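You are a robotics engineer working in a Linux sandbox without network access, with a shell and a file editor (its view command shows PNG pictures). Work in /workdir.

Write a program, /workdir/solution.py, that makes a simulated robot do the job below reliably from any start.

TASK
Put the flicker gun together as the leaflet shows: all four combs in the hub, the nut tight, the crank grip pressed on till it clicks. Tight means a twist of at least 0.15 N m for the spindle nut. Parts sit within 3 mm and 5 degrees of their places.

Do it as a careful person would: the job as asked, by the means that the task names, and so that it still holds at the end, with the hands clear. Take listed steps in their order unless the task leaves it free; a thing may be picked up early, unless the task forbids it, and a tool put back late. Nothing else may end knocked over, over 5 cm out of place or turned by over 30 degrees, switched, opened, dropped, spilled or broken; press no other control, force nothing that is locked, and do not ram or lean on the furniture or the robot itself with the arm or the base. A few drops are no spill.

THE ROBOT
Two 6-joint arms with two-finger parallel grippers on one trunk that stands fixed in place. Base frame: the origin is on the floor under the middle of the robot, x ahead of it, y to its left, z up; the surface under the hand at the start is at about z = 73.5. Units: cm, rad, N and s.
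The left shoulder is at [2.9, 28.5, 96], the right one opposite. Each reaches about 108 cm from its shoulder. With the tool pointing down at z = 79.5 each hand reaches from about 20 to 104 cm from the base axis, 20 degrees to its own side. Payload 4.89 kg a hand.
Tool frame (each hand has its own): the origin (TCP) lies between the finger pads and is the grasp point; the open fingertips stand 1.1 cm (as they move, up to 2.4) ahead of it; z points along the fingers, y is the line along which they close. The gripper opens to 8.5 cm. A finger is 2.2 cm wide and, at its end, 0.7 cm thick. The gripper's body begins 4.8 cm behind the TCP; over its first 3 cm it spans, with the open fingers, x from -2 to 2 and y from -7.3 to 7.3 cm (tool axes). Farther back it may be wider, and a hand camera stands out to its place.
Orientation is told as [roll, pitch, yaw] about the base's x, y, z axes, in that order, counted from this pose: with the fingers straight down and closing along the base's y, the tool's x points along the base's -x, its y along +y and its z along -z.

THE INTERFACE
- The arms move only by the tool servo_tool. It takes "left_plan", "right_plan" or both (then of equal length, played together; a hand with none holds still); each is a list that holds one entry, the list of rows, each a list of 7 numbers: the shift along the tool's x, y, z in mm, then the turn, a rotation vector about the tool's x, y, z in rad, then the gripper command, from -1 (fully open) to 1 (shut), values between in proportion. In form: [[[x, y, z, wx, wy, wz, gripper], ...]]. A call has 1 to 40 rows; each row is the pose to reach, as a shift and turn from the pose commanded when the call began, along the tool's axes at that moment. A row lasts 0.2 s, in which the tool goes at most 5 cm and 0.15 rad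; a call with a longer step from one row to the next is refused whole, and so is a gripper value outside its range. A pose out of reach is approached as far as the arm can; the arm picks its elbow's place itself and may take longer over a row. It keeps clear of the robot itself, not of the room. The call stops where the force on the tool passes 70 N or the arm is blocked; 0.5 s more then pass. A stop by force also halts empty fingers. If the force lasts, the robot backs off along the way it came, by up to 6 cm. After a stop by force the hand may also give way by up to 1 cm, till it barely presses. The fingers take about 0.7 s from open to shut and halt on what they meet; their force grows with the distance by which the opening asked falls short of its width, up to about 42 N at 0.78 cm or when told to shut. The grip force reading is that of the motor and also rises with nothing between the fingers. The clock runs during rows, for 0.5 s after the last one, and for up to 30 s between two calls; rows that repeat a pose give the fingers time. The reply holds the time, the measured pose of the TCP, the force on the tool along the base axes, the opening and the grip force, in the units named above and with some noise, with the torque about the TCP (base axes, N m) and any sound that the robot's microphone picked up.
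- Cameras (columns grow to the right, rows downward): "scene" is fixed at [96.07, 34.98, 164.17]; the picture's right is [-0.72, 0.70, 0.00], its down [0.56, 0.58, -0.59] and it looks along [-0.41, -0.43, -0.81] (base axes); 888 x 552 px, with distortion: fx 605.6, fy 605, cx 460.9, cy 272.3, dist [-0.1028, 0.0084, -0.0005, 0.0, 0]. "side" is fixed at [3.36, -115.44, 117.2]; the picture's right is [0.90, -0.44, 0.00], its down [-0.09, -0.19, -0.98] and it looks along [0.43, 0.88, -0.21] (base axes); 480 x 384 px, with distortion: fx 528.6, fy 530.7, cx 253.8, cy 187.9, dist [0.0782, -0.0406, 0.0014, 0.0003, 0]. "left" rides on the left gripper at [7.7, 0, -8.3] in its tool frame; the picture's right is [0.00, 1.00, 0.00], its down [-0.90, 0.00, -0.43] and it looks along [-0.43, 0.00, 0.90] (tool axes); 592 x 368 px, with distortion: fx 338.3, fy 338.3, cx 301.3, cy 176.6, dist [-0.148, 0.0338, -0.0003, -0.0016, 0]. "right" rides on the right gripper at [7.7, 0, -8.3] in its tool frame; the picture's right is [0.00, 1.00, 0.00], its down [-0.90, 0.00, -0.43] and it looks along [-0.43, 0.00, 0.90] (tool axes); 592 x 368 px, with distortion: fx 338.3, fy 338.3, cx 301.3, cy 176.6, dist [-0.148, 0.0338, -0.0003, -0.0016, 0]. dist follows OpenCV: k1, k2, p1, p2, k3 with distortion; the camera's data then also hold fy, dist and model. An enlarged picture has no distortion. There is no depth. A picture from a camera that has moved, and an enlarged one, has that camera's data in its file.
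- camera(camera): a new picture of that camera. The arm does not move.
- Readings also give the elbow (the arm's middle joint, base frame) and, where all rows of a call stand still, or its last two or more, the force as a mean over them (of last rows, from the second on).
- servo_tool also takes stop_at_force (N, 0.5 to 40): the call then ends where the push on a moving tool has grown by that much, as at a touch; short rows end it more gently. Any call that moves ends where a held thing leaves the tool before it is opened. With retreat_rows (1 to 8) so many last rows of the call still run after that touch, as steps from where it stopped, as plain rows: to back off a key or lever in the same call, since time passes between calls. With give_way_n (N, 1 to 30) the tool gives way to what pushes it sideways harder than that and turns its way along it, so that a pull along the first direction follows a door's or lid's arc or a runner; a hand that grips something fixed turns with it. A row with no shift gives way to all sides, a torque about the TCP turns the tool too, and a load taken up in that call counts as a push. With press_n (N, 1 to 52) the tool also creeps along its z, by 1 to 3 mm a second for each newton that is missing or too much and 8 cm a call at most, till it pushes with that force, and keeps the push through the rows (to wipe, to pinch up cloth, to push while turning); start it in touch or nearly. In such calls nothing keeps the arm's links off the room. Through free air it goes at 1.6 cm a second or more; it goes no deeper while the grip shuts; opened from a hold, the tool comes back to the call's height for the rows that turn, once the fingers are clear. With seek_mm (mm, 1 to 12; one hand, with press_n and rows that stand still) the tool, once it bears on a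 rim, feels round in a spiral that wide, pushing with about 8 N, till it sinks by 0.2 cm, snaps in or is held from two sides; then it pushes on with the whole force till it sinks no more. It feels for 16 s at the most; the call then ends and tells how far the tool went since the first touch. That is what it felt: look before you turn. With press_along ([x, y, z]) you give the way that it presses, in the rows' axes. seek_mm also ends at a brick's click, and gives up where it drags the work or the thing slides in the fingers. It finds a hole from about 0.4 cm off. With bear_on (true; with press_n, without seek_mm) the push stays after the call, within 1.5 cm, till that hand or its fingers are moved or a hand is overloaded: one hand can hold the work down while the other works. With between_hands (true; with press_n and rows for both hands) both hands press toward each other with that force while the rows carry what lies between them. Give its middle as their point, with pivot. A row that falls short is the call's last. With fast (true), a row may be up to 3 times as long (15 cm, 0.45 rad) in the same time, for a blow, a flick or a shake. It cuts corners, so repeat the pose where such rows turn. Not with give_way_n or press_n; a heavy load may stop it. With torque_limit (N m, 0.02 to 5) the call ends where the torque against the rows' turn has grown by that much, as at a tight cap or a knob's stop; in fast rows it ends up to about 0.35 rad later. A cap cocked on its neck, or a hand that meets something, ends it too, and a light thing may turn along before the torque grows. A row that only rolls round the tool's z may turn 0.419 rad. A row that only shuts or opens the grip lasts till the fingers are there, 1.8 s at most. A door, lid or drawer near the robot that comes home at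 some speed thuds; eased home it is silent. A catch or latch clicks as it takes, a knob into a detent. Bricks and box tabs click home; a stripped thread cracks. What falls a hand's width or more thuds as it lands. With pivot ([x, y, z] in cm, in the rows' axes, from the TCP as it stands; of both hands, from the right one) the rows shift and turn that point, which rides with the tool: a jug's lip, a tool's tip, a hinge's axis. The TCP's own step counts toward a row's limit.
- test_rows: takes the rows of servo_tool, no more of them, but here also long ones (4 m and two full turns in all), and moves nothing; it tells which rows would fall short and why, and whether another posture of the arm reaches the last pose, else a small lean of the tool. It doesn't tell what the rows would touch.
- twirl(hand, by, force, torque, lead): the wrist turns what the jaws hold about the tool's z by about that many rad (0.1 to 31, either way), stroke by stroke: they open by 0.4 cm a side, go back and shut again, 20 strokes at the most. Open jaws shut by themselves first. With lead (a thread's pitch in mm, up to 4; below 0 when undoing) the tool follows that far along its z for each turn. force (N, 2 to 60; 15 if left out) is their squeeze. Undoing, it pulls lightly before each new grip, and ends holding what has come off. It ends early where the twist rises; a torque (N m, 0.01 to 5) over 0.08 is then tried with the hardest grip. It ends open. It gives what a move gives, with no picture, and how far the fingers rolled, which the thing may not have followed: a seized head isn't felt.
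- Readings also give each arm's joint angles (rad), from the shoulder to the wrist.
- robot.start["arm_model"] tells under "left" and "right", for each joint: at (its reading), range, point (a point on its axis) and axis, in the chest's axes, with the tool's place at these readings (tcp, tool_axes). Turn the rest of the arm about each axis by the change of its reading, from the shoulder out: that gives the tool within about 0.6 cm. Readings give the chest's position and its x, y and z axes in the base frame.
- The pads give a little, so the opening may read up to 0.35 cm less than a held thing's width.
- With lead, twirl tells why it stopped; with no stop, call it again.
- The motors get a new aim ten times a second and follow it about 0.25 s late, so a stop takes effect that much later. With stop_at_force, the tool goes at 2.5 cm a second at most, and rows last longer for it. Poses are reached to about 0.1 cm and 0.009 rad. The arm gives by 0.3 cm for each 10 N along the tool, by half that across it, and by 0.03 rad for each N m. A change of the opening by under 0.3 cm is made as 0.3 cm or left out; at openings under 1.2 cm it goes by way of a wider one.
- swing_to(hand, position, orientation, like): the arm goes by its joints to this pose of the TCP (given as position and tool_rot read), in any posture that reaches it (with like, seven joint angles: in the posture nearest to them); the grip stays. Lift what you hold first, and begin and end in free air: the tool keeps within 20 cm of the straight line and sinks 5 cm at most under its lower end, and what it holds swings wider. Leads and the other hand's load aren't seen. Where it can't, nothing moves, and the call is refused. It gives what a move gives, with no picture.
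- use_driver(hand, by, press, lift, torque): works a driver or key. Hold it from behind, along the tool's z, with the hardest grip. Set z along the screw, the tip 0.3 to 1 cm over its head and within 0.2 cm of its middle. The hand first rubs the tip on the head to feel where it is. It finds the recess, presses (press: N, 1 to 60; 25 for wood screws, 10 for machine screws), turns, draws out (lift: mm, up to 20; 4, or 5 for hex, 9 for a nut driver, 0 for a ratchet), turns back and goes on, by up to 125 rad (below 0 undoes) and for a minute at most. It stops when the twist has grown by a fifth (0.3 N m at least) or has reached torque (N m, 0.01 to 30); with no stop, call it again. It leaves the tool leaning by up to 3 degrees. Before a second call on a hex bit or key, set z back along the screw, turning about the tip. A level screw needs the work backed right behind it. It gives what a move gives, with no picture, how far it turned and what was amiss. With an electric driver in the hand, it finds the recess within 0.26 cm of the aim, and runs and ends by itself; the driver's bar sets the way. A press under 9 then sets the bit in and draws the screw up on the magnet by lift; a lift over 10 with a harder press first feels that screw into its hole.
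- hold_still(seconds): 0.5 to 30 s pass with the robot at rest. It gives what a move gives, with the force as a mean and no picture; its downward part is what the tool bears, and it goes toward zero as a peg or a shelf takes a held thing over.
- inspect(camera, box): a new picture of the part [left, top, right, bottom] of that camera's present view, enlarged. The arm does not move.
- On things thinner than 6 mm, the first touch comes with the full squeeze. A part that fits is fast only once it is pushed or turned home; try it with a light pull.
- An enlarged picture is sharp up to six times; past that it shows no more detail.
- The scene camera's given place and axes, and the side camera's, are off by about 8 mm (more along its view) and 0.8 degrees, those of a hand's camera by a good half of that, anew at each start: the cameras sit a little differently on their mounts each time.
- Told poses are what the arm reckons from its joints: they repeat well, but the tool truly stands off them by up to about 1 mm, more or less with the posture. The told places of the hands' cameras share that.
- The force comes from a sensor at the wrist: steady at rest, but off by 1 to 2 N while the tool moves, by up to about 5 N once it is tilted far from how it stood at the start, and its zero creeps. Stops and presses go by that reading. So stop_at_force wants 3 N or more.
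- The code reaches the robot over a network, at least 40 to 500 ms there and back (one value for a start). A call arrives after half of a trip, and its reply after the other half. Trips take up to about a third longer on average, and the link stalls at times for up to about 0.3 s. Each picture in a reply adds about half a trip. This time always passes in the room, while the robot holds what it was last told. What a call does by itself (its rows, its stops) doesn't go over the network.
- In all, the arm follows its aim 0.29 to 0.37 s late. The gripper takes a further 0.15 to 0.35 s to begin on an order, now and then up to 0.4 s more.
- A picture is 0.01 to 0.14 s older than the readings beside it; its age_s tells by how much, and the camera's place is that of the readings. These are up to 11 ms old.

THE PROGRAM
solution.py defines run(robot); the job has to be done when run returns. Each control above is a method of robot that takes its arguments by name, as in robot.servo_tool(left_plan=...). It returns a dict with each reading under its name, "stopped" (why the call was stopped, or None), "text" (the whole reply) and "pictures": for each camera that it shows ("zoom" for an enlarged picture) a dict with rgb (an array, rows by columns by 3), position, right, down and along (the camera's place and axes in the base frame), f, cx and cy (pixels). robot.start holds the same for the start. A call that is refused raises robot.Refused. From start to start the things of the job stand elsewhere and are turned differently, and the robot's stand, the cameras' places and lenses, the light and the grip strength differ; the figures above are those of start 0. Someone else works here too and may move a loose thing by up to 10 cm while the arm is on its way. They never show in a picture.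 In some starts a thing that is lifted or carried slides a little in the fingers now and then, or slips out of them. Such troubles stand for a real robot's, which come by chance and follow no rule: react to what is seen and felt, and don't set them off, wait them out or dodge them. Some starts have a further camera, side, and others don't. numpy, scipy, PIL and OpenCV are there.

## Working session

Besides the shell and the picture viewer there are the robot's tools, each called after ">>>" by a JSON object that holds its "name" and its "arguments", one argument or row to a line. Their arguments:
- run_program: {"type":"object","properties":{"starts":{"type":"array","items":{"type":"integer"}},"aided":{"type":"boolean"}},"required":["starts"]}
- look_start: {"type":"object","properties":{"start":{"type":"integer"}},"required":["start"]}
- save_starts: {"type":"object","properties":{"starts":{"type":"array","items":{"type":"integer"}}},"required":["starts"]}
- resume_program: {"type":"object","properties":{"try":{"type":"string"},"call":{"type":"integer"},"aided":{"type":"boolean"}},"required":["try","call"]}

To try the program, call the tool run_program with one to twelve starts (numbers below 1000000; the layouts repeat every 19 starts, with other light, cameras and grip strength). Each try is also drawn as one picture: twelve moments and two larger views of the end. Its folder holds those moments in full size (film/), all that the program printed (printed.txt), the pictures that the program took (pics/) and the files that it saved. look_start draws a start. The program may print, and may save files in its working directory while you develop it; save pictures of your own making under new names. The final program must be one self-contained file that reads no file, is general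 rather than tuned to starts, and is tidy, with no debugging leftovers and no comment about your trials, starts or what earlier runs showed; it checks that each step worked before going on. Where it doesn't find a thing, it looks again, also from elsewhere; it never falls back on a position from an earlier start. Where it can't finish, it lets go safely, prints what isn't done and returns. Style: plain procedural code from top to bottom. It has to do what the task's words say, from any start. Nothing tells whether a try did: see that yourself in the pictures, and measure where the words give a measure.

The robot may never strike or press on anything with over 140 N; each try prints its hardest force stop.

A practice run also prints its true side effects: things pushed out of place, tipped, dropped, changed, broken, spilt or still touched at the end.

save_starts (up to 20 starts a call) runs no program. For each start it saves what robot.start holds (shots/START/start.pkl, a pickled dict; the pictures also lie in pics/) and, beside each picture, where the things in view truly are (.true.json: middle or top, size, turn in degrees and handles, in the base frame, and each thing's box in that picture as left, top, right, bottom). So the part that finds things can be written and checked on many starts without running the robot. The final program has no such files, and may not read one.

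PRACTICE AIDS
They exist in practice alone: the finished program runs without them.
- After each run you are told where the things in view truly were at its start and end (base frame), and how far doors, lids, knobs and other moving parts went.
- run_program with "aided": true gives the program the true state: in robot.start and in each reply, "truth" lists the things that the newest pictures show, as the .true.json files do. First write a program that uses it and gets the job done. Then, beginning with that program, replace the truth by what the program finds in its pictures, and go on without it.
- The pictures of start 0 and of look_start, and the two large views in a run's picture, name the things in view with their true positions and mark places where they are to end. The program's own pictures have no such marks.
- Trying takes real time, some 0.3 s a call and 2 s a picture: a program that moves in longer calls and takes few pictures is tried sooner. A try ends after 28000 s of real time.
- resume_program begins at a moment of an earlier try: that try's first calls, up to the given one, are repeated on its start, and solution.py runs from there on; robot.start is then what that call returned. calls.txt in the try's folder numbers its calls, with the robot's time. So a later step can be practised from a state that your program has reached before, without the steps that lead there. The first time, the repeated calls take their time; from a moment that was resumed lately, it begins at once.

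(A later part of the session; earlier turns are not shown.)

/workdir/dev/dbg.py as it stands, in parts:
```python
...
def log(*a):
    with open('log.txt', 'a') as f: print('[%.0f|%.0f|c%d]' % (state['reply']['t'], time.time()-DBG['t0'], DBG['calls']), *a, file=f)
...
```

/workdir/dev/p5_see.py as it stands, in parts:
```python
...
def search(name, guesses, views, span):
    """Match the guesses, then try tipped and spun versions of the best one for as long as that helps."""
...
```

```bash
cd /workdir; cat > tmp/holds.py <<'E'
import sys,re
name=sys.argv[1]
for d in sys.argv[2:]:
    T=open(d+'/log.txt').read()
    if '== '+name not in T: continue
    L=T.split('== '+name)[1].split('] == ')[0].splitlines()
    for i,l in enumerate(L):
        if 'hold q' in l:
            h=[re.search(r'lower \w+ \[\S+ \S+ (\S+)\]',x)[1] for x in L[i+1:i+40] if 'lower' in x and 'lean' in x][:12]
            print(d[-2:],l[l.index('hold q')+5:].replace('believed ','').split(' cpu')[0],h[:1],len(h))
E
python3 tmp/holds.py nut runs/013_* runs/018_* | cut -c1-170; python3 tmp/holds.py crank runs/018_start55;  python3 tmp/holds.py grip runs/018_start55
```

```text
38 q 0.73 [0.00 0.02 -0.03] lean -0.2 -0.3 head 0.0 w 2.68 [65.53 -3.82 90.21] [([65.6, -3.8, 90.2], 160.0, 1)] v112 ['0.63'] 1
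39 q 0.70 [-0.01 0.01 0.00] lean -0.1 0.3 head -0.0 w 2.64 [65.45 -4.15 90.33] [([65.5, -4.1, 90.3], 24.0, 0)] v110 ['0.70'] 1
40 q 0.66 [-0.02 0.03 -0.11] lean -0.1 0.1 head 0.0 w 2.48 [65.63 11.17 90.18] [([65.5, 11.1, 90.2], -173.0, 1)] v110 ['0.53'] 1
41 q 0.71 [0.02 0.02 -0.10] lean -0.2 -0.6 head -0.0 w 2.68 [65.47  0.83 90.22] [([65.5, 1.0, 90.2], -19.0, 0)] v112 ['0.61'] 1
42 q 0.30 [0.06 -0.04 0.05] lean 0.3 -0.4 head -0.0 w 2.52 [80.46 11.12 90.33] [([80.5, 11.0, 90.1], -35.0, 1)] v232 ['1.17'] 9
43 q 0.65 [0.00 -0.01 -0.08] lean -0.3 -0.4 head -0.0 w 2.68 [75.45 -4.18 90.22] [([75.5, -4.1, 90.3], -115.0, 0)] v132 ['0.63'] 1
44 q 0.69 [-0.00 0.03 -0.02] lean -0.1 -0.2 head 0.0 w 2.53 [75.44  0.89 90.29] [([75.5, 0.9, 90.3], -83.0, 0)] v110 ['0.63'] 1
45 q 0.67 [0.01 0.06 -0.14] lean -0.2 -0.7 head 0.0 w 2.6 [71.03  6.28 90.13] [([70.8, 6.2, 90.2], -6.0, 1)] v114 ['0.56'] 1
46 q 0.53 [0.01 -0.04 -0.04] lean 0.1 0.0 head 0.0 w 2.68 [75.56 -4.26 90.24] [([75.6, -4.2, 90.3], 69.0, 1)] v110 ['0.61'] 1
47 q 0.68 [0.02 0.00 0.04] lean 0.7 -0.1 head -0.0 w 2.64 [70.12 10.98 90.29] [([70.3, 11.0, 90.2], 89.0, 1)] v413 ['0.69'] 1
48 q 0.69 [-0.02 -0.01 -0.03] lean 0.2 0.2 head -0.0 w 2.67 [70.35  0.69 90.26] [([70.4, 0.8, 90.2], 34.0, 1)] v146 ['0.98'] 5
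49 q 0.61 [-0.02 -0.04 -0.08] lean 0.0 0.6 head 0.0 w 2.67 [65.78  0.93 90.2 ] [([65.6, 1.0, 90.2], -147.0, 1)] v110 ['0.57'] 1
50 q 0.62 [-0.01 0.00 -0.02] lean 0.1 0.3 head 0.0 w 2.48 [65.4  -3.87 90.28] [([65.5, -3.9, 90.2], -50.0, 1)] v180 ['0.66'] 1
51 q 0.65 [0.02 -0.03 -0.10] lean 0.1 -0.6 head 0.0 w 2.69 [75.85  5.97 90.16] [([75.8, 6.1, 90.2], -108.0, 0)] v110 ['1.01'] 2
52 q 0.60 [-0.00 -0.04 -0.00] lean -1.1 0.7 head 0.0 w 2.64 [75.23 -8.94 90.34] [([75.3, -9.0, 90.3], -35.0, 1)] v110 ['0.64'] 1
53 q 0.66 [0.00 0.00 -0.09] lean -0.0 -0.6 head -0.0 w 2.61 [54.03  0.1  90.22] [([53.9, 0.1, 90.3], 133.0, 1)] v134 ['-0.12'] 2
53 q 0.71 [-0.05 0.03 -0.07] lean 0.3 -0.0 head -0.0 w 2.64 [80.38 -8.85 90.25] [([80.4, -9.0, 90.3], 116.0, 0)] v141 ['0.53'] 1
54 q 0.62 [-0.02 -0.06 -0.16] lean -0.2 -0.7 head 0.0 w 2.6 [65.66 -4.21 90.16] [([65.5, -4.1, 90.3], -34.0, 0)] v180 ['0.75'] 1
55 q 0.52 [-0.01 -0.03 -0.07] lean -0.1 0.6 head -0.0 w 2.52 [65.27 11.5  90.3 ] [([65.3, 11.4, 90.3], -83.0, 2)] v451 ['0.59'] 1
56 q 0.72 [-0.01 0.01 -0.01] lean 0.5 0.2 head 0.0 w 2.65 [75.07 11.12 90.26] [([75.2, 11.1, 90.3], -28.0, 0)] v118 ['0.71'] 1
57 q 0.60 [-0.03 -0.02 -0.16] lean -1.4 0.7 head -0.0 w 2.67 [65.82 -4.16 90.16] [([65.6, -4.1, 90.3], 161.0, 1)] v112 ['0.50'] 1
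58 q 0.43 [0.18 -0.05 -0.23] lean 0.6 -6.0 head -0.0 w 2.68 [65.83 -4.22 90.05] [([65.7, -4.1, 90.2], 27.0, 0)] v113 ['0.50'] 2
59 q 0.74 [-0.01 0.02 -0.03] lean 0.1 0.3 head -0.0 w 2.69 [65.53 10.77 90.28] [([65.6, 10.8, 90.2], -159.0, 0)] v112 ['1.13'] 5
60 q 0.63 [-0.03 -0.04 0.02] lean -0.8 -0.6 head 0.0 w 2.68 [65.36  0.69 90.36] [([65.5, 0.7, 90.2], -23.0, 0)] v226 ['1.28'] 8
61 q 0.47 [-0.11 0.13 -0.21] lean 3.3 5.1 head -0.0 w 2.52 [80.67 10.81 90.09] [([80.5, 11.0, 90.3], -39.0, 1)] v112 ['0.47'] 1
55 q 0.62 [-0.09 0.02 0.18] lean 0.0 4.3 head -0.2 w 2.55 [68.17 11.45 90.66] [([68.3, 11.4, 90.5], 0.0, 4)] v401 ['1.78'] 12
55 q 0.49 [0.02 -0.01 0.05] lean -0.0 0.9 head 16.4 w 2.55 [68.06 12.33 90.66] [([68.3, 11.4, 90.4], 0.0, 2)] v404 ['1.85'] 12
55 q 0.62 [-0.04 0.01 -0.05] lean 0.6 2.1 head -16.1 w 2.55 [68.09 10.64 90.48] [([68.2, 10.5, 90.4], -16.0, 2)] v407 ['1.69'] 11
55 q 0.37 [0.16 0.08 -0.53] lean 0.0 -2.9 head 0.0 w 3.01 [71.26 11.57 91.99] [([71.4, 11.5, 92.4], -135.0, 1)] v461 ['0.59'] 3
```

```bash
cd /workdir; wc -l dev/p*.py; cat dev/mk.sh; ls runs | tail -20; cat dev/dbg.py
```

```text
  290 dev/p1_geom.py
  184 dev/p2_fit.py
  213 dev/p3_arm.py
  210 dev/p4_plan.py
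  348 dev/p5_see.py
  325 dev/p6_job.py
 1570 total
#!/bin/bash
cd /workdir/dev; cat p[0-9]_*.py "$@" > ../solution.py; python3 -c "import ast;ast.parse(open('../solution.py').read())"
013_start48
013_start49
014_start40
015_start40
016_start40
016_start44
017_start40
017_start44
018_start50
018_start51
018_start52
018_start53
018_start54
018_start55
018_start56
018_start57
018_start58
018_start59
018_start60
018_start61


import pickle, time, json, sys, traceback
DBG = {'n': 0, 't0': time.time(), 'tag': 'x', 'calls': 0}
NAMES = {'slotted hub':'hub','spring comb':'comb','flick roller':'roller','side cover':'cover','crank':'crank','spindle nut':'nut','crank grip':'grip','gun drum':'drum','flicker gun work board':'board'}
def fmt(T):
    return '[%.2f %.2f %.2f] lean %.1f %.1f head %.1f' % (*T[:3, 3], *np.degrees(lean_of(T[:3, 2]))[:2], np.degrees(heading(T)))
def log(*a):
    with open('log.txt', 'a') as f: print('[%.0f|%.0f|c%d]' % (state['reply']['t'], time.time()-DBG['t0'], DBG['calls']), *a, file=f)
def true_things(reply=None):
    t = (reply or state['reply']).get('truth') or []
    return t['things'] if isinstance(t, dict) else t
def tr(name, near=None):
    ts = [(t['centre'], t['yaw'], t['tilt']) for t in true_things() if NAMES.get(t['name']) == name]
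    return ts if near is None else sorted(ts, key=lambda t: norm(np.array(t[0]) - near))[:1]
def wrapped(f):
    name = f.__name__[2:]; inner = globals()[name]
    globals()[name] = lambda *a, **k: f(inner, *a, **k)
class Spy:
    def __init__(self, robot): self.robot = robot; self.Refused = robot.Refused; self.start = robot.start
    def __getattr__(self, control):
        def f(**k):
            DBG['calls'] += 1; r = getattr(self.robot, control)(**k)
            extra = [l for l in r['text'].split('\n') if not l.startswith(('left', 'right', 'chest', 't:'))]
            if control not in ('inspect', 'camera') and extra and not (len(extra) == 1 and 'changed by as much' in extra[0]): log('   >', control, [l[:200] for l in extra], k.get('press_n', ''))
            return r
        return f
_init = Trouble.__init__
def _trouble(self, text): _init(self, text); log('TROUBLE', text, '<', '<'.join(f.name for f in traceback.extract_stack()[-2:-12:-1] if not f.name.startswith(('w_', '<'))))
Trouble.__init__ = _trouble
def callers(): return [f.name for f in traceback.extract_stack()[::-1] if not f.name.startswith(('w_', '<', 'callers'))]
@wrapped
def w_look(inner, hand, *a, **k):
    v = inner(hand, *a, **k); DBG['n'] += 1
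    caller = [c for c in callers() if c not in ('views_of', 'views_of_gun', 'close_views')][0]
    v['id'] = 'v%03d_%s_%s' % (DBG['n'], DBG['tag'], caller)
    keep = {k: x for k, x in v.items() if k not in ('gx', 'gy', 'maps')}
    keep.update(truth=true_things(), mount=state[hand]['mount'], held=state[hand]['held'], drum=state.get('drum'), board=state.get('board'), fitted=state['fitted'], loose=state['loose'], width=float(reading(hand, 'width')))
    pickle.dump(keep, open(v['id'] + '.pkl', 'wb'))
    return v
def draw(model, pose, views, suffix=''):
    for v in views:
        im = np.ascontiguousarray(v['rgb'][:, :, ::-1])
        for x, y in visible_edges(model, pose, v)[1]: cv2.circle(im, (int(x*16), int(y*16)), 11, (0, 255, 0), -1, cv2.LINE_AA, 4)
        cv2.imwrite(v['id'] + suffix + '.jpg', im)
@wrapped
def w_match(inner, model, guesses, views, *a, **k):
    pose, q = inner(model, guesses, views, *a, **k); cs = callers(); caller = cs[cs[0] == 'match_gun']
    if views and caller in ('check_seat', 'take', 'inspect_gun', 'find_gun', 'survey'):
        log('  ', caller, next((n for n, m in MODELS.items() if m is model), 'gun'), 'q %.2f' % q, 'change', fmt(inv(guesses[len(guesses)//2 if caller == 'find_gun' else 0]) @ pose), views[-1]['id'][:4])
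        draw(model, pose, views)
    return pose, q
@wrapped
def w_search(inner, name, guesses, views, span):
    pose, q = inner(name, guesses, views, span); c = apply(pose, middle(MODELS[name])); draw(MODELS[name], pose, views)
    log('   search', name, 'q %.2f' % q, 'at', apply(guesses[0], middle(MODELS[name])).round(1), 'centre', c.round(2), 'tilt %.0f' % np.degrees(tilt_of(pose)), 'true', tr(name, c), views[-1]['id'][:4] if views else None); return pose, q
@wrapped
def w_choose(inner, thing):
    t = time.process_time(); r = inner(thing)
    def d(T): return 'tilt %.0f str %.1f roll %.2f' % (np.degrees(np.arccos(min(1, -T[2,2]))), wrist(r['hand'], T[:3,3], T[:3,2])[0], wrist_roll(r['hand'], T))
    log('   plan', 'direct' if 'seat' in r else 'RELAY ' + fmt(r['goal']), r['hand'], r['kind'], 'cost %.1f' % r['cost'], 'grasp', fmt(r['grasp'] @ DOWN), '| pick', d(r['pose'] @ r['grasp']), '| put', d(r['goal'] @ r['grasp']), 'cpu %.1f' % (time.process_time()-t)); return r
@wrapped
def w_lower(inner, hand, depth, slow, force):
    r = inner(hand, depth, slow, force); held = state[hand]['held']
    where = fmt(held_pose(hand) @ inv(DBG['goal']) @ shift(*DBG['goal'][:3, 3]) - shift(*DBG['goal'][:3, 3]) + np.eye(4)) if held and 'goal' in DBG else reading(hand, 'position')
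    log('   lower', bool(r), where, 'F', reading(hand, 'ft_force'), 'w', reading(hand, 'width')); return r
@wrapped
def w_sink(inner, hand, goal, *a, **k):
    DBG['goal'] = goal; return inner(hand, goal, *a, **k)
@wrapped
def w_seen_in_hand(inner, held, views):
    t = time.process_time(); pose, q = inner(held, views); model = MODELS[held['name']]; c = apply(views[-1]['tool'] @ pose, middle(model))
    for v in views: draw(model, v['tool'] @ pose, [v])
    log('   hold q %.2f' % q, fmt(inv(held['pose']) @ pose), 'w', reading(views[0]['hand'], 'width'), 'believed', c.round(2), tr(held['name'], c), views[-1]['id'][:4], 'cpu %.0f' % (time.process_time()-t)); return pose, q
@wrapped
def w_measure_part(inner, name, seat, views, others, *a):
    pose, q = inner(name, seat, views, others, *a)
    if a and (q > 0.3 or name != 'comb'): draw(MODELS[name], state['drum'] @ pose, [behind(v, others) for v in views], '_part')
    if (a and (q > 0.3 or name != 'comb')) or (not a and name == 'hub'): log('   measured' if a else '     again', name, 'q %.2f' % q, fmt(inv(seat) @ pose), tr(name, apply(state['drum'] @ pose, middle(MODELS[name]))) if a else '')
    return pose, q
@wrapped
def w_square_up(inner, hand):
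    log('> square_up  ', 'twist %.1f' % np.degrees(hub_twist()))
    inner(hand)
@wrapped
def w_calibrate(inner, hand):
    inner(hand); m = inv(CAMERA) @ state[hand]['mount']; log('calibrated', hand, m[:3,3].round(2), np.degrees(rotvec(m)).round(2), 'drum', fmt(state['drum']), tr('drum'))
@wrapped
def w_survey(inner, name):
    DBG['tag'] = 'survey'; inner(name); DBG['tag'] = name; save_state()
    log('surveyed', 'board', fmt(state['board']), 'missing', [n for n in LOOKS if missing(n)])
@wrapped
def w_assemble(inner, name):
    DBG['tag'] = name; save_state(); log('==', name); return inner(name)
def save_state():
    keep = {k: v for k, v in state.items() if k not in ('robot', 'reply')}
    pickle.dump(keep, open('state_c%d.pkl' % DBG['calls'], 'wb'))
@wrapped
def w_run(inner, robot):
    try: inner(Spy(robot))
    except Exception: log('CRASH', traceback.format_exc()); print(traceback.format_exc()[-500:])
    log('end', len(state['fitted']))
```

```bash
cd /workdir; cat dev/p1_geom.py dev/p2_fit.py
```

```text
"""Put the flicker gun together: hub, four combs, roller, cover, crank, nut, grip.

Parts are found by fitting wire models to the hand cameras' pictures. Lengths are in cm,
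angles in rad, and a pose is a 4 x 4 matrix in the base frame.
"""
from functools import lru_cache

import cv2
import numpy as np
from numpy.linalg import inv, norm
from scipy.spatial import ConvexHull, cKDTree
from scipy.spatial.transform import Rotation

PI = np.pi
UP = np.array([0.0, 0.0, 1.0])


# ---------------------------------------------------------------- poses

def unit(v):
    return v / (norm(v, axis=-1, keepdims=True) + 1e-12)


def wrap(angle, period=2 * PI):
    return (angle + period / 2) % period - period / 2


def frame(point, axes):
    pose = np.eye(4)
    pose[:3, :3], pose[:3, 3] = axes, point
    return pose


def shift(x, y, z):
    return frame([x, y, z], np.eye(3))


def turn(x, y, z):
    return frame([0, 0, 0], Rotation.from_rotvec([x, y, z]).as_matrix())


def turned_about(point, x, y, z):
    return shift(*point) @ turn(x, y, z) @ shift(*-np.asarray(point))


def rotvec(pose):
    return Rotation.from_matrix(pose[:3, :3]).as_rotvec()


def apply(pose, points):
    return np.asarray(points, float) @ pose[:3, :3].T + pose[:3, 3]


def nudged(pose, twist, about):
    """The pose turned by twist[:3] about a point and shifted by twist[3:]."""
    return shift(*twist[3:]) @ turned_about(about, *twist[:3]) @ pose


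def lean_of(axis):
    """The shortest turn that takes the vertical to this axis."""
    return unit(np.cross(UP, axis)) * np.arccos(np.clip(axis[2], -1, 1))


def tilt_of(pose):
    return np.arccos(np.clip(pose[2, 2], -1, 1))


def heading(pose):
    upright = turn(*-lean_of(pose[:3, 2])) @ pose
    return np.arctan2(upright[1, 0], upright[0, 0])


DOWN = turn(0, PI, 0)


def pointing(point, yaw, pitch=0.0):
    """A tool pose with the fingers down."""
    return shift(*point) @ turn(0, 0, yaw) @ turn(0, pitch, 0) @ DOWN


# ---------------------------------------------------------------- wire models
# A model holds edge samples (point, direction, the normals of the two faces that meet there,
# length) and convex hulls that hide what lies behind them.

def circle(radius, x=0.0, y=0.0, sides=40):
    a = np.arange(sides) * 2 * PI / sides
    return np.c_[x + radius * np.cos(a), y + radius * np.sin(a)]


def rectangle(x0, x1, y0, y1):
    return np.array([[x0, y0], [x1, y0], [x1, y1], [x0, y1]], float)


def square(side):
    return rectangle(-side / 2, side / 2, -side / 2, side / 2)


def rounded(side, radius):
    """The outline at this distance round a square."""
    return np.vstack([np.roll(circle(radius, *corner, 8), 4 - 2 * k, 0)[:3] for k, corner in enumerate(square(side))])


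def at_height(outline, z):
    return np.c_[outline, np.full(len(outline), z)]


def sample_edges(a, b, n1, n2, gap):
    length = norm(b - a, axis=1)
    count = np.ceil(length / gap).astype(int)
    i = np.repeat(np.arange(len(a)), count)
    part = np.concatenate([(np.arange(c) + 0.5) / c for c in count])[:, None]
    n1, n2 = np.broadcast_to(n1, a.shape), np.broadcast_to(n2, a.shape)
    return np.hstack([a[i] + part * (b - a)[i], unit(b - a)[i], n1[i], n2[i], (length / count)[i, None]])


def hull(points):
    return np.unique(np.round(ConvexHull(points).equations, 4), axis=0)


def solid(rings, gap=0.25, foot=True, top=True):
    """A convex body through closed outlines, listed from its foot up."""
    ahead = [np.roll(ring, -1, 0) for ring in rings]
    sides = [unit(np.cross(b - a, above - a)) for a, b, above in zip(rings, ahead, rings[1:])]
    faces = [-UP if foot else sides[0]] + sides + [UP if top else sides[-1]]
    edges = [sample_edges(ring, ahead[k], faces[k], faces[k + 1], gap) for k, ring in enumerate(rings)]
    edges += [sample_edges(rings[k], rings[k + 1], np.roll(n, 1, 0), n, gap) for k, n in enumerate(sides)]
    return {"edges": np.vstack(edges), "hulls": [hull(np.vstack(rings))]}


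def prism(outline, z0, z1, gap=0.25):
    return solid([at_height(outline, z0), at_height(outline, z1)], gap)


def lathe(profile, x=0.0, y=0.0, sides=40, **options):
    return solid([at_height(circle(r, x, y, sides), z) for r, z in profile], **options)


def line(points, normal, gap=0.25):
    """An edge drawn on a face, seen whenever that face is."""
    points, normal = np.asarray(points, float), np.asarray(normal, float)
    return {"edges": sample_edges(points[:-1], points[1:], normal, normal / 2, gap), "hulls": []}


def hole(outline, z, side=1):
    return line(at_height(np.vstack([outline, outline[:1]]), z), side * UP)


def moved_hulls(hulls, pose):
    return [planes @ inv(pose) for planes in hulls]


def moved(model, pose):
    e = model["edges"]
    vectors = [e[:, k:k + 3] @ pose[:3, :3].T for k in (3, 6, 9)]
    return {"edges": np.hstack([apply(pose, e[:, :3]), *vectors, e[:, 12:]]),
            "hulls": moved_hulls(model["hulls"], pose)}


def joined(*models):
    return {"edges": np.vstack([m["edges"] for m in models]), "hulls": sum((m["hulls"] for m in models), [])}


def turned_part(*models):
    """A model that looks the same however it is spun about its z."""
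    return {**joined(*models), "round": True}


def some_edges(model, wanted):
    return {**model, "edges": model["edges"][wanted(model["edges"][:, 0], model["edges"][:, 2])]}


def drum_outline(radius, half_mouth, depth=11.0):
    reach = np.arctan2(half_mouth, -depth) - np.arccos(radius / np.hypot(depth, half_mouth))
    a = np.linspace(-reach, reach, 40)
    return np.vstack([[-depth, -half_mouth], radius * np.c_[np.cos(a), np.sin(a)], [-depth, half_mouth]])


# Every part has its origin at its foot, on the axis that it is put on by.
ROLLER_PIN, OTHER_PIN, CRANK_PIN = (-6.09, 3.4), (-9.19, -3.8), (6.2, 0.0)
SLOT_RADIUS = 1.52
BOARD_OUTLINE, BOARD_THICKNESS = rectangle(-18, 18, -45, 45), 0.9
HOLDERS = [(x, y) for x in (2.0, 9.5) for y in (-20.5, -32.5)]
# The battens and the cheeks of the comb holders on the board: their bounds in x and y, and their height.
FITTINGS = ([(x0, x1, y - 0.5, y + 0.5, 0.8)
             for x0, x1, y in ((-15, -11, 26), (-15, -11, 31.6), (-3, 9, 22), (-3, 9, 33.2))]
            + [(x + dx - 0.4, x + dx + 0.4, y - 4.2, y - 1.2, 2.0) for x, y in HOLDERS for dx in (-0.55, 0.55)])


def drum_model():
    pins = [lathe([(0.3, 0.3), (0.3, 9.7), (0.15, 10.0)], x, y, 16, gap=0.4) for x, y in (ROLLER_PIN, OTHER_PIN)]
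    wall = drum_outline(7.9, 5.6)[[0, 1, 7, 14, 20, 27, 34, 40, 41]]
    panels = [hull(np.vstack([at_height(np.array([a, b]) * k, z) for k in (0.96, 1) for z in (0, 8.8)]))
              for a, b in zip(wall, wall[1:])]
    return joined(line(at_height(drum_outline(7.9, 5.6), 8.9), UP, 0.5),
                  line(at_height(drum_outline(7.59, 5.27), 8.9), UP, 0.5),
                  line([[-11, -5.27, 0.29], [-11, 5.27, 0.29]], UP, 0.4),
                  line([[0.91, -8.1, 7.92], [0.91, -12.52, 7.92], [-0.91, -12.52, 7.92], [-0.91, -8.1, 7.92]], UP),
                  prism(square(0.97), 0.3, 12.3, 0.3), lathe([(0.3, 12.3), (0.3, 13.4), (0.2, 13.51)], sides=16),
                  *pins, {"edges": np.zeros((0, 13)), "hulls": panels})


def hub_model():
    slot = np.array([[2.49, 0.186], [1.983, 0.186], [1.983, 0.463], [1.058, 0.463]])
    slot = np.vstack([slot, slot[::-1] * [1, -1]])
    quarter = joined(line(at_height(slot, 8.4), UP), line(at_height(slot, 0), -UP),
                     *[line([[2.5, y, 0], [2.5, y, 8.4]], [1, 0, 0], 0.4) for y in (-0.186, 0.186)])
    return joined(lathe([(2.5, 0), (2.5, 8.4)]), hole(square(1.105), 8.4), hole(square(1.105), 0, -1),
                  *[moved(quarter, turn(0, 0, k * PI / 2)) for k in range(4)])


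def comb_model():
    tines = [prism(rectangle(1.8, 4.89, -0.06, 0.06), z, z + 0.8, 0.4) for z in 0.2 + 1.2 * np.arange(7)]
    spine = [at_height(rounded(0.64, radius), z) for radius, z in
             ((0.002, 0), (0.057, 0.023), (0.08, 0.08), (0.08, 8.32), (0.057, 8.377), (0.002, 8.4))]
    comb = joined(solid(spine, 0.15), prism(rectangle(0.39, 1.8, -0.08, 0.08), 0.2, 8.2, 0.4), *tines)
    return some_edges(comb, lambda x, z: np.abs(x - 1.8) > 0.01)


def roller_model():
    return turned_part(lathe([(0.9, 0), (0.9, 8.4)]), hole(circle(0.36), 8.4), hole(circle(0.36), 0, -1))


def cover_model():
    return joined(prism(drum_outline(7.91, 5.6), 0, 0.3, 0.5), lathe([(1.69, 0.3), (1.69, 1.7)]),
                  hole(circle(0.767), 1.7),
                  *[hole(circle(0.383, x, y, 16), 0.3) for x, y in (ROLLER_PIN, OTHER_PIN)])


def crank_model():
    a, b = np.linspace(-1.522, 1.522, 14), np.linspace(1.522, 2 * PI - 1.522, 18)
    arm = np.vstack([CRANK_PIN + 1.09 * np.c_[np.cos(a), np.sin(a)], 1.39 * np.c_[np.cos(b), np.sin(b)]])
    return joined(prism(arm, 0, 1.0), lathe([(1.34, 1.0), (1.34, 1.8)]), hole(square(1.095), 1.8),
                  hole(square(1.095), 0, -1), lathe([(0.4, 1.0), (0.4, 2.0), (0.255, 2.2)], *CRANK_PIN, 20))


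def nut_model():
    return turned_part(lathe([(0.8, 0), (0.8, 0.6)], top=False), lathe([(1.343, 0.6), (1.343, 1.38), (1.25, 1.6)]),
                       hole(circle(0.33), 1.6), hole(circle(0.33), 0, -1))


def grip_model():
    return turned_part(lathe([(1.1, 0), (1.1, 1.4)], top=False), hole(circle(0.43), 0, -1),
                       lathe([(1.1, 1.4), (1.55, 3.0), (1.55, 4.3), (1.1, 4.9)], foot=False))


def board_model():
    """The work board with its battens and comb holders; the origin is the middle of its top."""
    return joined(line(at_height(np.vstack([BOARD_OUTLINE, BOARD_OUTLINE[0]]), 0), UP, 1.0),
                  *[prism(rectangle(*bounds), 0, height, 0.4) for *bounds, height in FITTINGS])


MODELS = {"drum": drum_model(), "hub": hub_model(), "comb": comb_model(), "roller": roller_model(),
          "cover": cover_model(), "crank": crank_model(), "nut": nut_model(), "grip": grip_model(),
          "board": board_model()}
# A comb's tines look alike at many heights; these edges don't.
COMB_RIM = some_edges(MODELS["comb"], lambda x, z: (z < 0.25) | (z > 8.15) | (x > 4.85))
SPINE_FOOT = some_edges(MODELS["comb"], lambda x, z: (x < 0.45) & (z < 1.5))
SPINE_ENDS = some_edges(MODELS["comb"], lambda x, z: (x < 0.45) & ((z < 1.5) | (z > 8.2)))


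def fingertip(opening):
    """How far the fingertips stand ahead of the TCP."""
    return np.sqrt(5.715 ** 2 - (opening / 2 - 0.5) ** 2) - 3.24


def box(x0, x1, y0, y1, z0, z1):
    return np.array([[x, y, z] for x in (x0, x1) for y in (y0, y1) for z in (z0, z1)], float)


def gripper_corners(opening):
    """Convex pieces of the hand in the tool frame: six of the fingers, then the body and what it carries."""
    y, tip = opening / 2, fingertip(opening)
    finger = [box(-1.12, 1.12, y, y + 0.8, tip - 3.8, tip),
              np.vstack([box(-0.8, 0.8, y + 0.5, y + 1.3, tip - 1.0, tip - 0.9),
                         box(-1.4, 1.4, y + 0.2, y + 1.8, tip - 4.5, tip - 3.4)]),
              np.vstack([box(-2, 2, y + 0.1, y + 3.1, tip - 5.5, tip - 3.7), box(-2, 2, 0.6, 6.4, -8.5, -7.5)])]
    return finger + [piece * [1, -1, 1] for piece in finger] + [
        box(-2, 2, -2.6, 2.6, -7.8, -4.8), box(-3.9, 3.9, -4.5, 4.5, -19, -7.0), box(3.9, 10.0, -3.2, 3.2, -13, -7.4),
        box(-6, -3.9, -3, 3, -13.5, -8.5)]


@lru_cache(None)
def gripper_hulls(opening):
    return [hull(piece) for piece in gripper_corners(opening)]


def points_of(name, pose):
    return apply(pose, MODELS[name]["edges"][::5, :3])


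# ---------------------------------------------------------------- fitting models to pictures
# A view is an undistorted picture with its camera's pose, its gradients, and the hulls that block it.
# A leeway is how freely a pose may turn about, and shift along, x, y and z.

CELL = 6
FREE = np.array([0.3, 0.3, 0.3, 1.0, 1.0, 1.0])
LEVEL = np.array([1e-5, 1e-5, 0.3, 1.0, 1.0, 1.0])
TIGHT = np.array([0.01, 0.01, 0.01, 0.05, 0.05, 0.05])


def project(view, points):
    local = apply(inv(view["camera"]), points)
    return local[..., :2] / np.maximum(local[..., 2:], 0.1) * view["f"] + view["centre"]


def point_at(view, pixel, z):
    """Where the ray through a pixel meets the height z."""
    eye = view["camera"][:3, 3]
    ray = view["camera"][:3, :3] @ np.append((np.asarray(pixel) - view["centre"]) / view["f"], 1)
    return eye + ray * (z - eye[2]) / ray[2]


def hidden(points, eye, hulls):
    covered = np.zeros(len(points), bool)
    for planes in hulls:
        here = points @ planes[:, :3].T + planes[:, 3] + 0.03
        there = planes[:, :3] @ eye + planes[:, 3] + 0.03
        crossing = here / (here - there + 1e-12)
        enters = np.where(here > there, crossing, 0).max(1)
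        leaves = np.where(here > there, 1, crossing).min(1)
        covered |= np.maximum(enters, 0) < np.minimum(leaves, 1)
    return covered


def visible_edges(model, pose, view):
    """The model's edge samples that show in the view: points, pixels, normals and lengths in pixels."""
    edges, eye = model["edges"], view["camera"][:3, 3]
    own_eye = apply(inv(pose), eye)
    sight = own_eye - edges[:, :3]
    first, second = (sight * edges[:, 6:9]).sum(1) > 0, (sight * edges[:, 9:12]).sum(1) > 0
    sharp = (edges[:, 6:9] * edges[:, 9:12]).sum(1) < 0.75
    edges = edges[(first ^ second) | (first & second & sharp)]
    pixels = project(view, apply(pose, edges[:, :3]))
    edges = edges[((pixels > 4) & (pixels < view["size"] - 5)).all(1)]
    edges = edges[~hidden(edges[:, :3], own_eye, model["hulls"])]
    edges = edges[~hidden(apply(pose, edges[:, :3]), eye, view["blockers"])]
    points = apply(pose, edges[:, :3])
    pixels = project(view, points)
    run = project(view, apply(pose, edges[:, :3] + 0.01 * edges[:, 3:6])) - pixels
    return points, pixels, unit(run)[:, ::-1] * [1, -1], norm(run, axis=1) * 100 * edges[:, 12]


def shares(normals, lengths):
    """How much each edge sample counts in a match; edges that run in a rare direction count more."""
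    spread = normals.T @ (normals * lengths[:, None]) / lengths.sum() + 0.1 * np.eye(2)
    weights = lengths * (normals @ inv(spread) * normals).sum(1)
    return weights / weights.sum()


def edge_maps(gx, gy, noise):
    """Edge strength in twelve directions, pooled over cells."""
    xx, xy, yy = ((a * b).sum(2) for a, b in ((gx, gx), (gx, gy), (gy, gy)))
    maps = []
    for a in np.arange(12) * PI / 12:
        across = xx * np.cos(a) ** 2 + xy * np.sin(2 * a) + yy * np.sin(a) ** 2
        aligned = np.maximum(across - 7 * (xx + yy - across), 0) / (xx + yy + (4 * noise) ** 2)
        pooled = cv2.dilate(cv2.blur(aligned.astype(np.float32), (3, 3)), np.ones((CELL + 1, CELL + 1)))
        maps.append(cv2.GaussianBlur(pooled[CELL // 2::CELL, CELL // 2::CELL], (0, 0), 0.6))
    return np.array(maps) - 0.6 * np.mean(maps, 0)


def gradients(rgb):
    smooth = cv2.GaussianBlur(np.sqrt(rgb.astype(np.float32) + 8), (0, 0), 1.0)
    gx, gy = cv2.Sobel(smooth, cv2.CV_32F, 1, 0, scale=1 / 8), cv2.Sobel(smooth, cv2.CV_32F, 0, 1, scale=1 / 8)
    noise = max(float(np.percentile(norm(gx, axis=2), 40)), 0.01)
    return {"gx": gx, "gy": gy, "noise": noise, "maps": edge_maps(gx, gy, noise)}


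def nearest_edges(view, pixels, normals, reach):
    """For each pixel the offset along its normal to a picture edge that runs its way, and how clear that is."""
    steps = np.arange(-reach - 1, reach + 2.0)
    probes = (pixels[:, None] + steps[:, None] * normals[:, None]).astype(np.float32)
    gx, gy = (cv2.remap(view[g], probes[..., 0], probes[..., 1], cv2.INTER_LINEAR) for g in ("gx", "gy"))
    nx, ny = normals[:, None, :1], normals[:, None, 1:]
    across, along = norm(gx * nx + gy * ny, axis=2), norm(gx * ny - gy * nx, axis=2)
    before, peak, after = across[:, :-2], across[:, 1:-1], across[:, 2:]
    is_edge = (peak >= before) & (peak > after) & (along[:, 1:-1] < 0.45 * peak)
    clear = is_edge * peak ** 2 / (peak ** 2 + (3 * view["noise"]) ** 2)
    best = np.arange(len(pixels)), (clear * peak ** 0.25 * np.exp(-(steps[1:-1] / reach) ** 2)).argmax(1)
    fine = 0.5 * (before - after)[best] / np.minimum((before - 2 * peak + after)[best], -1e-9)
    return steps[1:-1][best[1]] + fine * is_edge[best], clear[best]


def edge_equations(model, pose, view, reach):
    """Edge points, how their pixels move along the normals per cm, the offsets found, and weights."""
    points, pixels, normals, lengths = visible_edges(model, pose, view)
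    if not len(points):
        return points, points, lengths, lengths
    offsets, clear = nearest_edges(view, pixels, normals, reach)
    local = apply(inv(view["camera"]), points)
    slope = np.c_[normals, -(normals * local[:, :2]).sum(1) / local[:, 2]] * view["f"] / local[:, 2:]
    return points, slope @ view["camera"][:3, :3].T, offsets, clear * np.minimum(lengths / 5, 1)


def robust_solution(rows, offsets, weights, reach, stiffness, pull):
    step = np.zeros(rows.shape[1])
    for scale in np.geomspace(reach, max(0.7, reach / 5), 6):
        w = weights / (1 + ((rows @ step - offsets) / scale) ** 2) ** 2
        step = np.linalg.solve(rows.T @ (rows * w[:, None]) + np.diag(stiffness),
                               rows.T @ (w * offsets) + stiffness * pull)
    return step


def middle(model):
    return (model["edges"][:, :3].min(0) + model["edges"][:, :3].max(0)) / 2


def refine(model, pose, views, leeway=FREE, reaches=(10, 6, 4, 3), pivot=None):
    """Move the model onto the edges in the views, looking for them so many pixels away in turn."""
    gone = np.zeros(6)
    for reach in reaches:
        centre = apply(pose, middle(model)) if pivot is None else pivot
        found = [edge_equations(model, pose, view, reach) for view in views]
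        points, slopes, offsets, weights = (np.concatenate(column) for column in zip(*found))
        rows = np.c_[np.cross(points - centre, slopes), slopes]
        if "round" in model:
            rows[:, :3] -= np.outer(rows[:, :3] @ pose[:3, 2], pose[:3, 2])
        step = robust_solution(rows, offsets, weights, reach, 4 / leeway ** 2, -gone)
        gone += step
        pose = nudged(pose, step, centre)
    return pose


def support(model, pose, view):
    """The share of the model's visible edges that the picture bears out."""
    _, pixels, normals, lengths = visible_edges(model, pose, view)
    if lengths.sum() < 60:
        return 0.0
    offsets, clear = nearest_edges(view, pixels, normals, 3)
    return float((shares(normals, lengths) * clear * np.exp(-(offsets / 2) ** 2)).sum())


def slide_scores(model, pose, view, cells):
    """How well the model's edges match for each shift in the picture of up to so many cells."""
    _, pixels, normals, lengths = visible_edges(model, pose, view)
    if lengths.sum() < 40:
        return np.zeros((2 * cells + 1,) * 2)
    chosen = np.searchsorted(np.cumsum(shares(normals, lengths)), (np.arange(120) + 0.5) / 120)
    direction = np.round(np.arctan2(normals[chosen, 1], normals[chosen, 0]) * 12 / PI).astype(int) % 12
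    column, row = (pixels[chosen] // CELL).astype(int).T
    padded = np.pad(view["maps"], [(0, 0), (cells, cells + 1), (cells, cells + 1)])
    windows = np.lib.stride_tricks.sliding_window_view(padded, (2 * cells + 1,) * 2, (1, 2))
    return windows[direction, row, column].mean(0)


def mean_support(model, pose, views):
    return np.mean([support(model, pose, view) for view in views])


def best_support(model, poses, views):
    supports = [mean_support(model, pose, views) for pose in poses]
    return poses[int(np.argmax(supports))], max(supports)


def match(model, guesses, views, span, leeway=FREE, keep=6):
    """The best pose near any of the guesses, and its support; span is how far to search in x, y and z."""
    if not views:
        return guesses[0], 0.0
    centre, ranked = np.mean([apply(guess, middle(model)) for guess in guesses], 0), []
    step = max(min(CELL * norm(centre - view["camera"][:3, 3]) / view["f"] for view in views), max(span) / 25)
    grid = np.stack(np.meshgrid(*[np.arange(-(s // step), s // step + 1) * step for s in span]), -1).reshape(-1, 3)
    slides = [np.clip(np.round((project(view, centre + grid) - project(view, centre)) / CELL), -50, 50).astype(int)
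              for view in views]
    for guess in guesses:
        scores = -0.02 * (grid ** 2).sum(1) / (max(span) + step) ** 2
        for view, slide in zip(views, slides):
            cells = np.abs(slide).max()
            scores += slide_scores(model, guess, view, cells)[slide[:, 1] + cells, slide[:, 0] + cells]
        ranked.append((scores.max(), shift(*grid[scores.argmax()]) @ guess))
    ranked.sort(key=lambda entry: -entry[0])
    poses = [refine(model, pose, views, leeway, (16, 10, 6, 4, 3)) for _, pose in ranked[:keep]]
    return best_support(model, poses, views)
```

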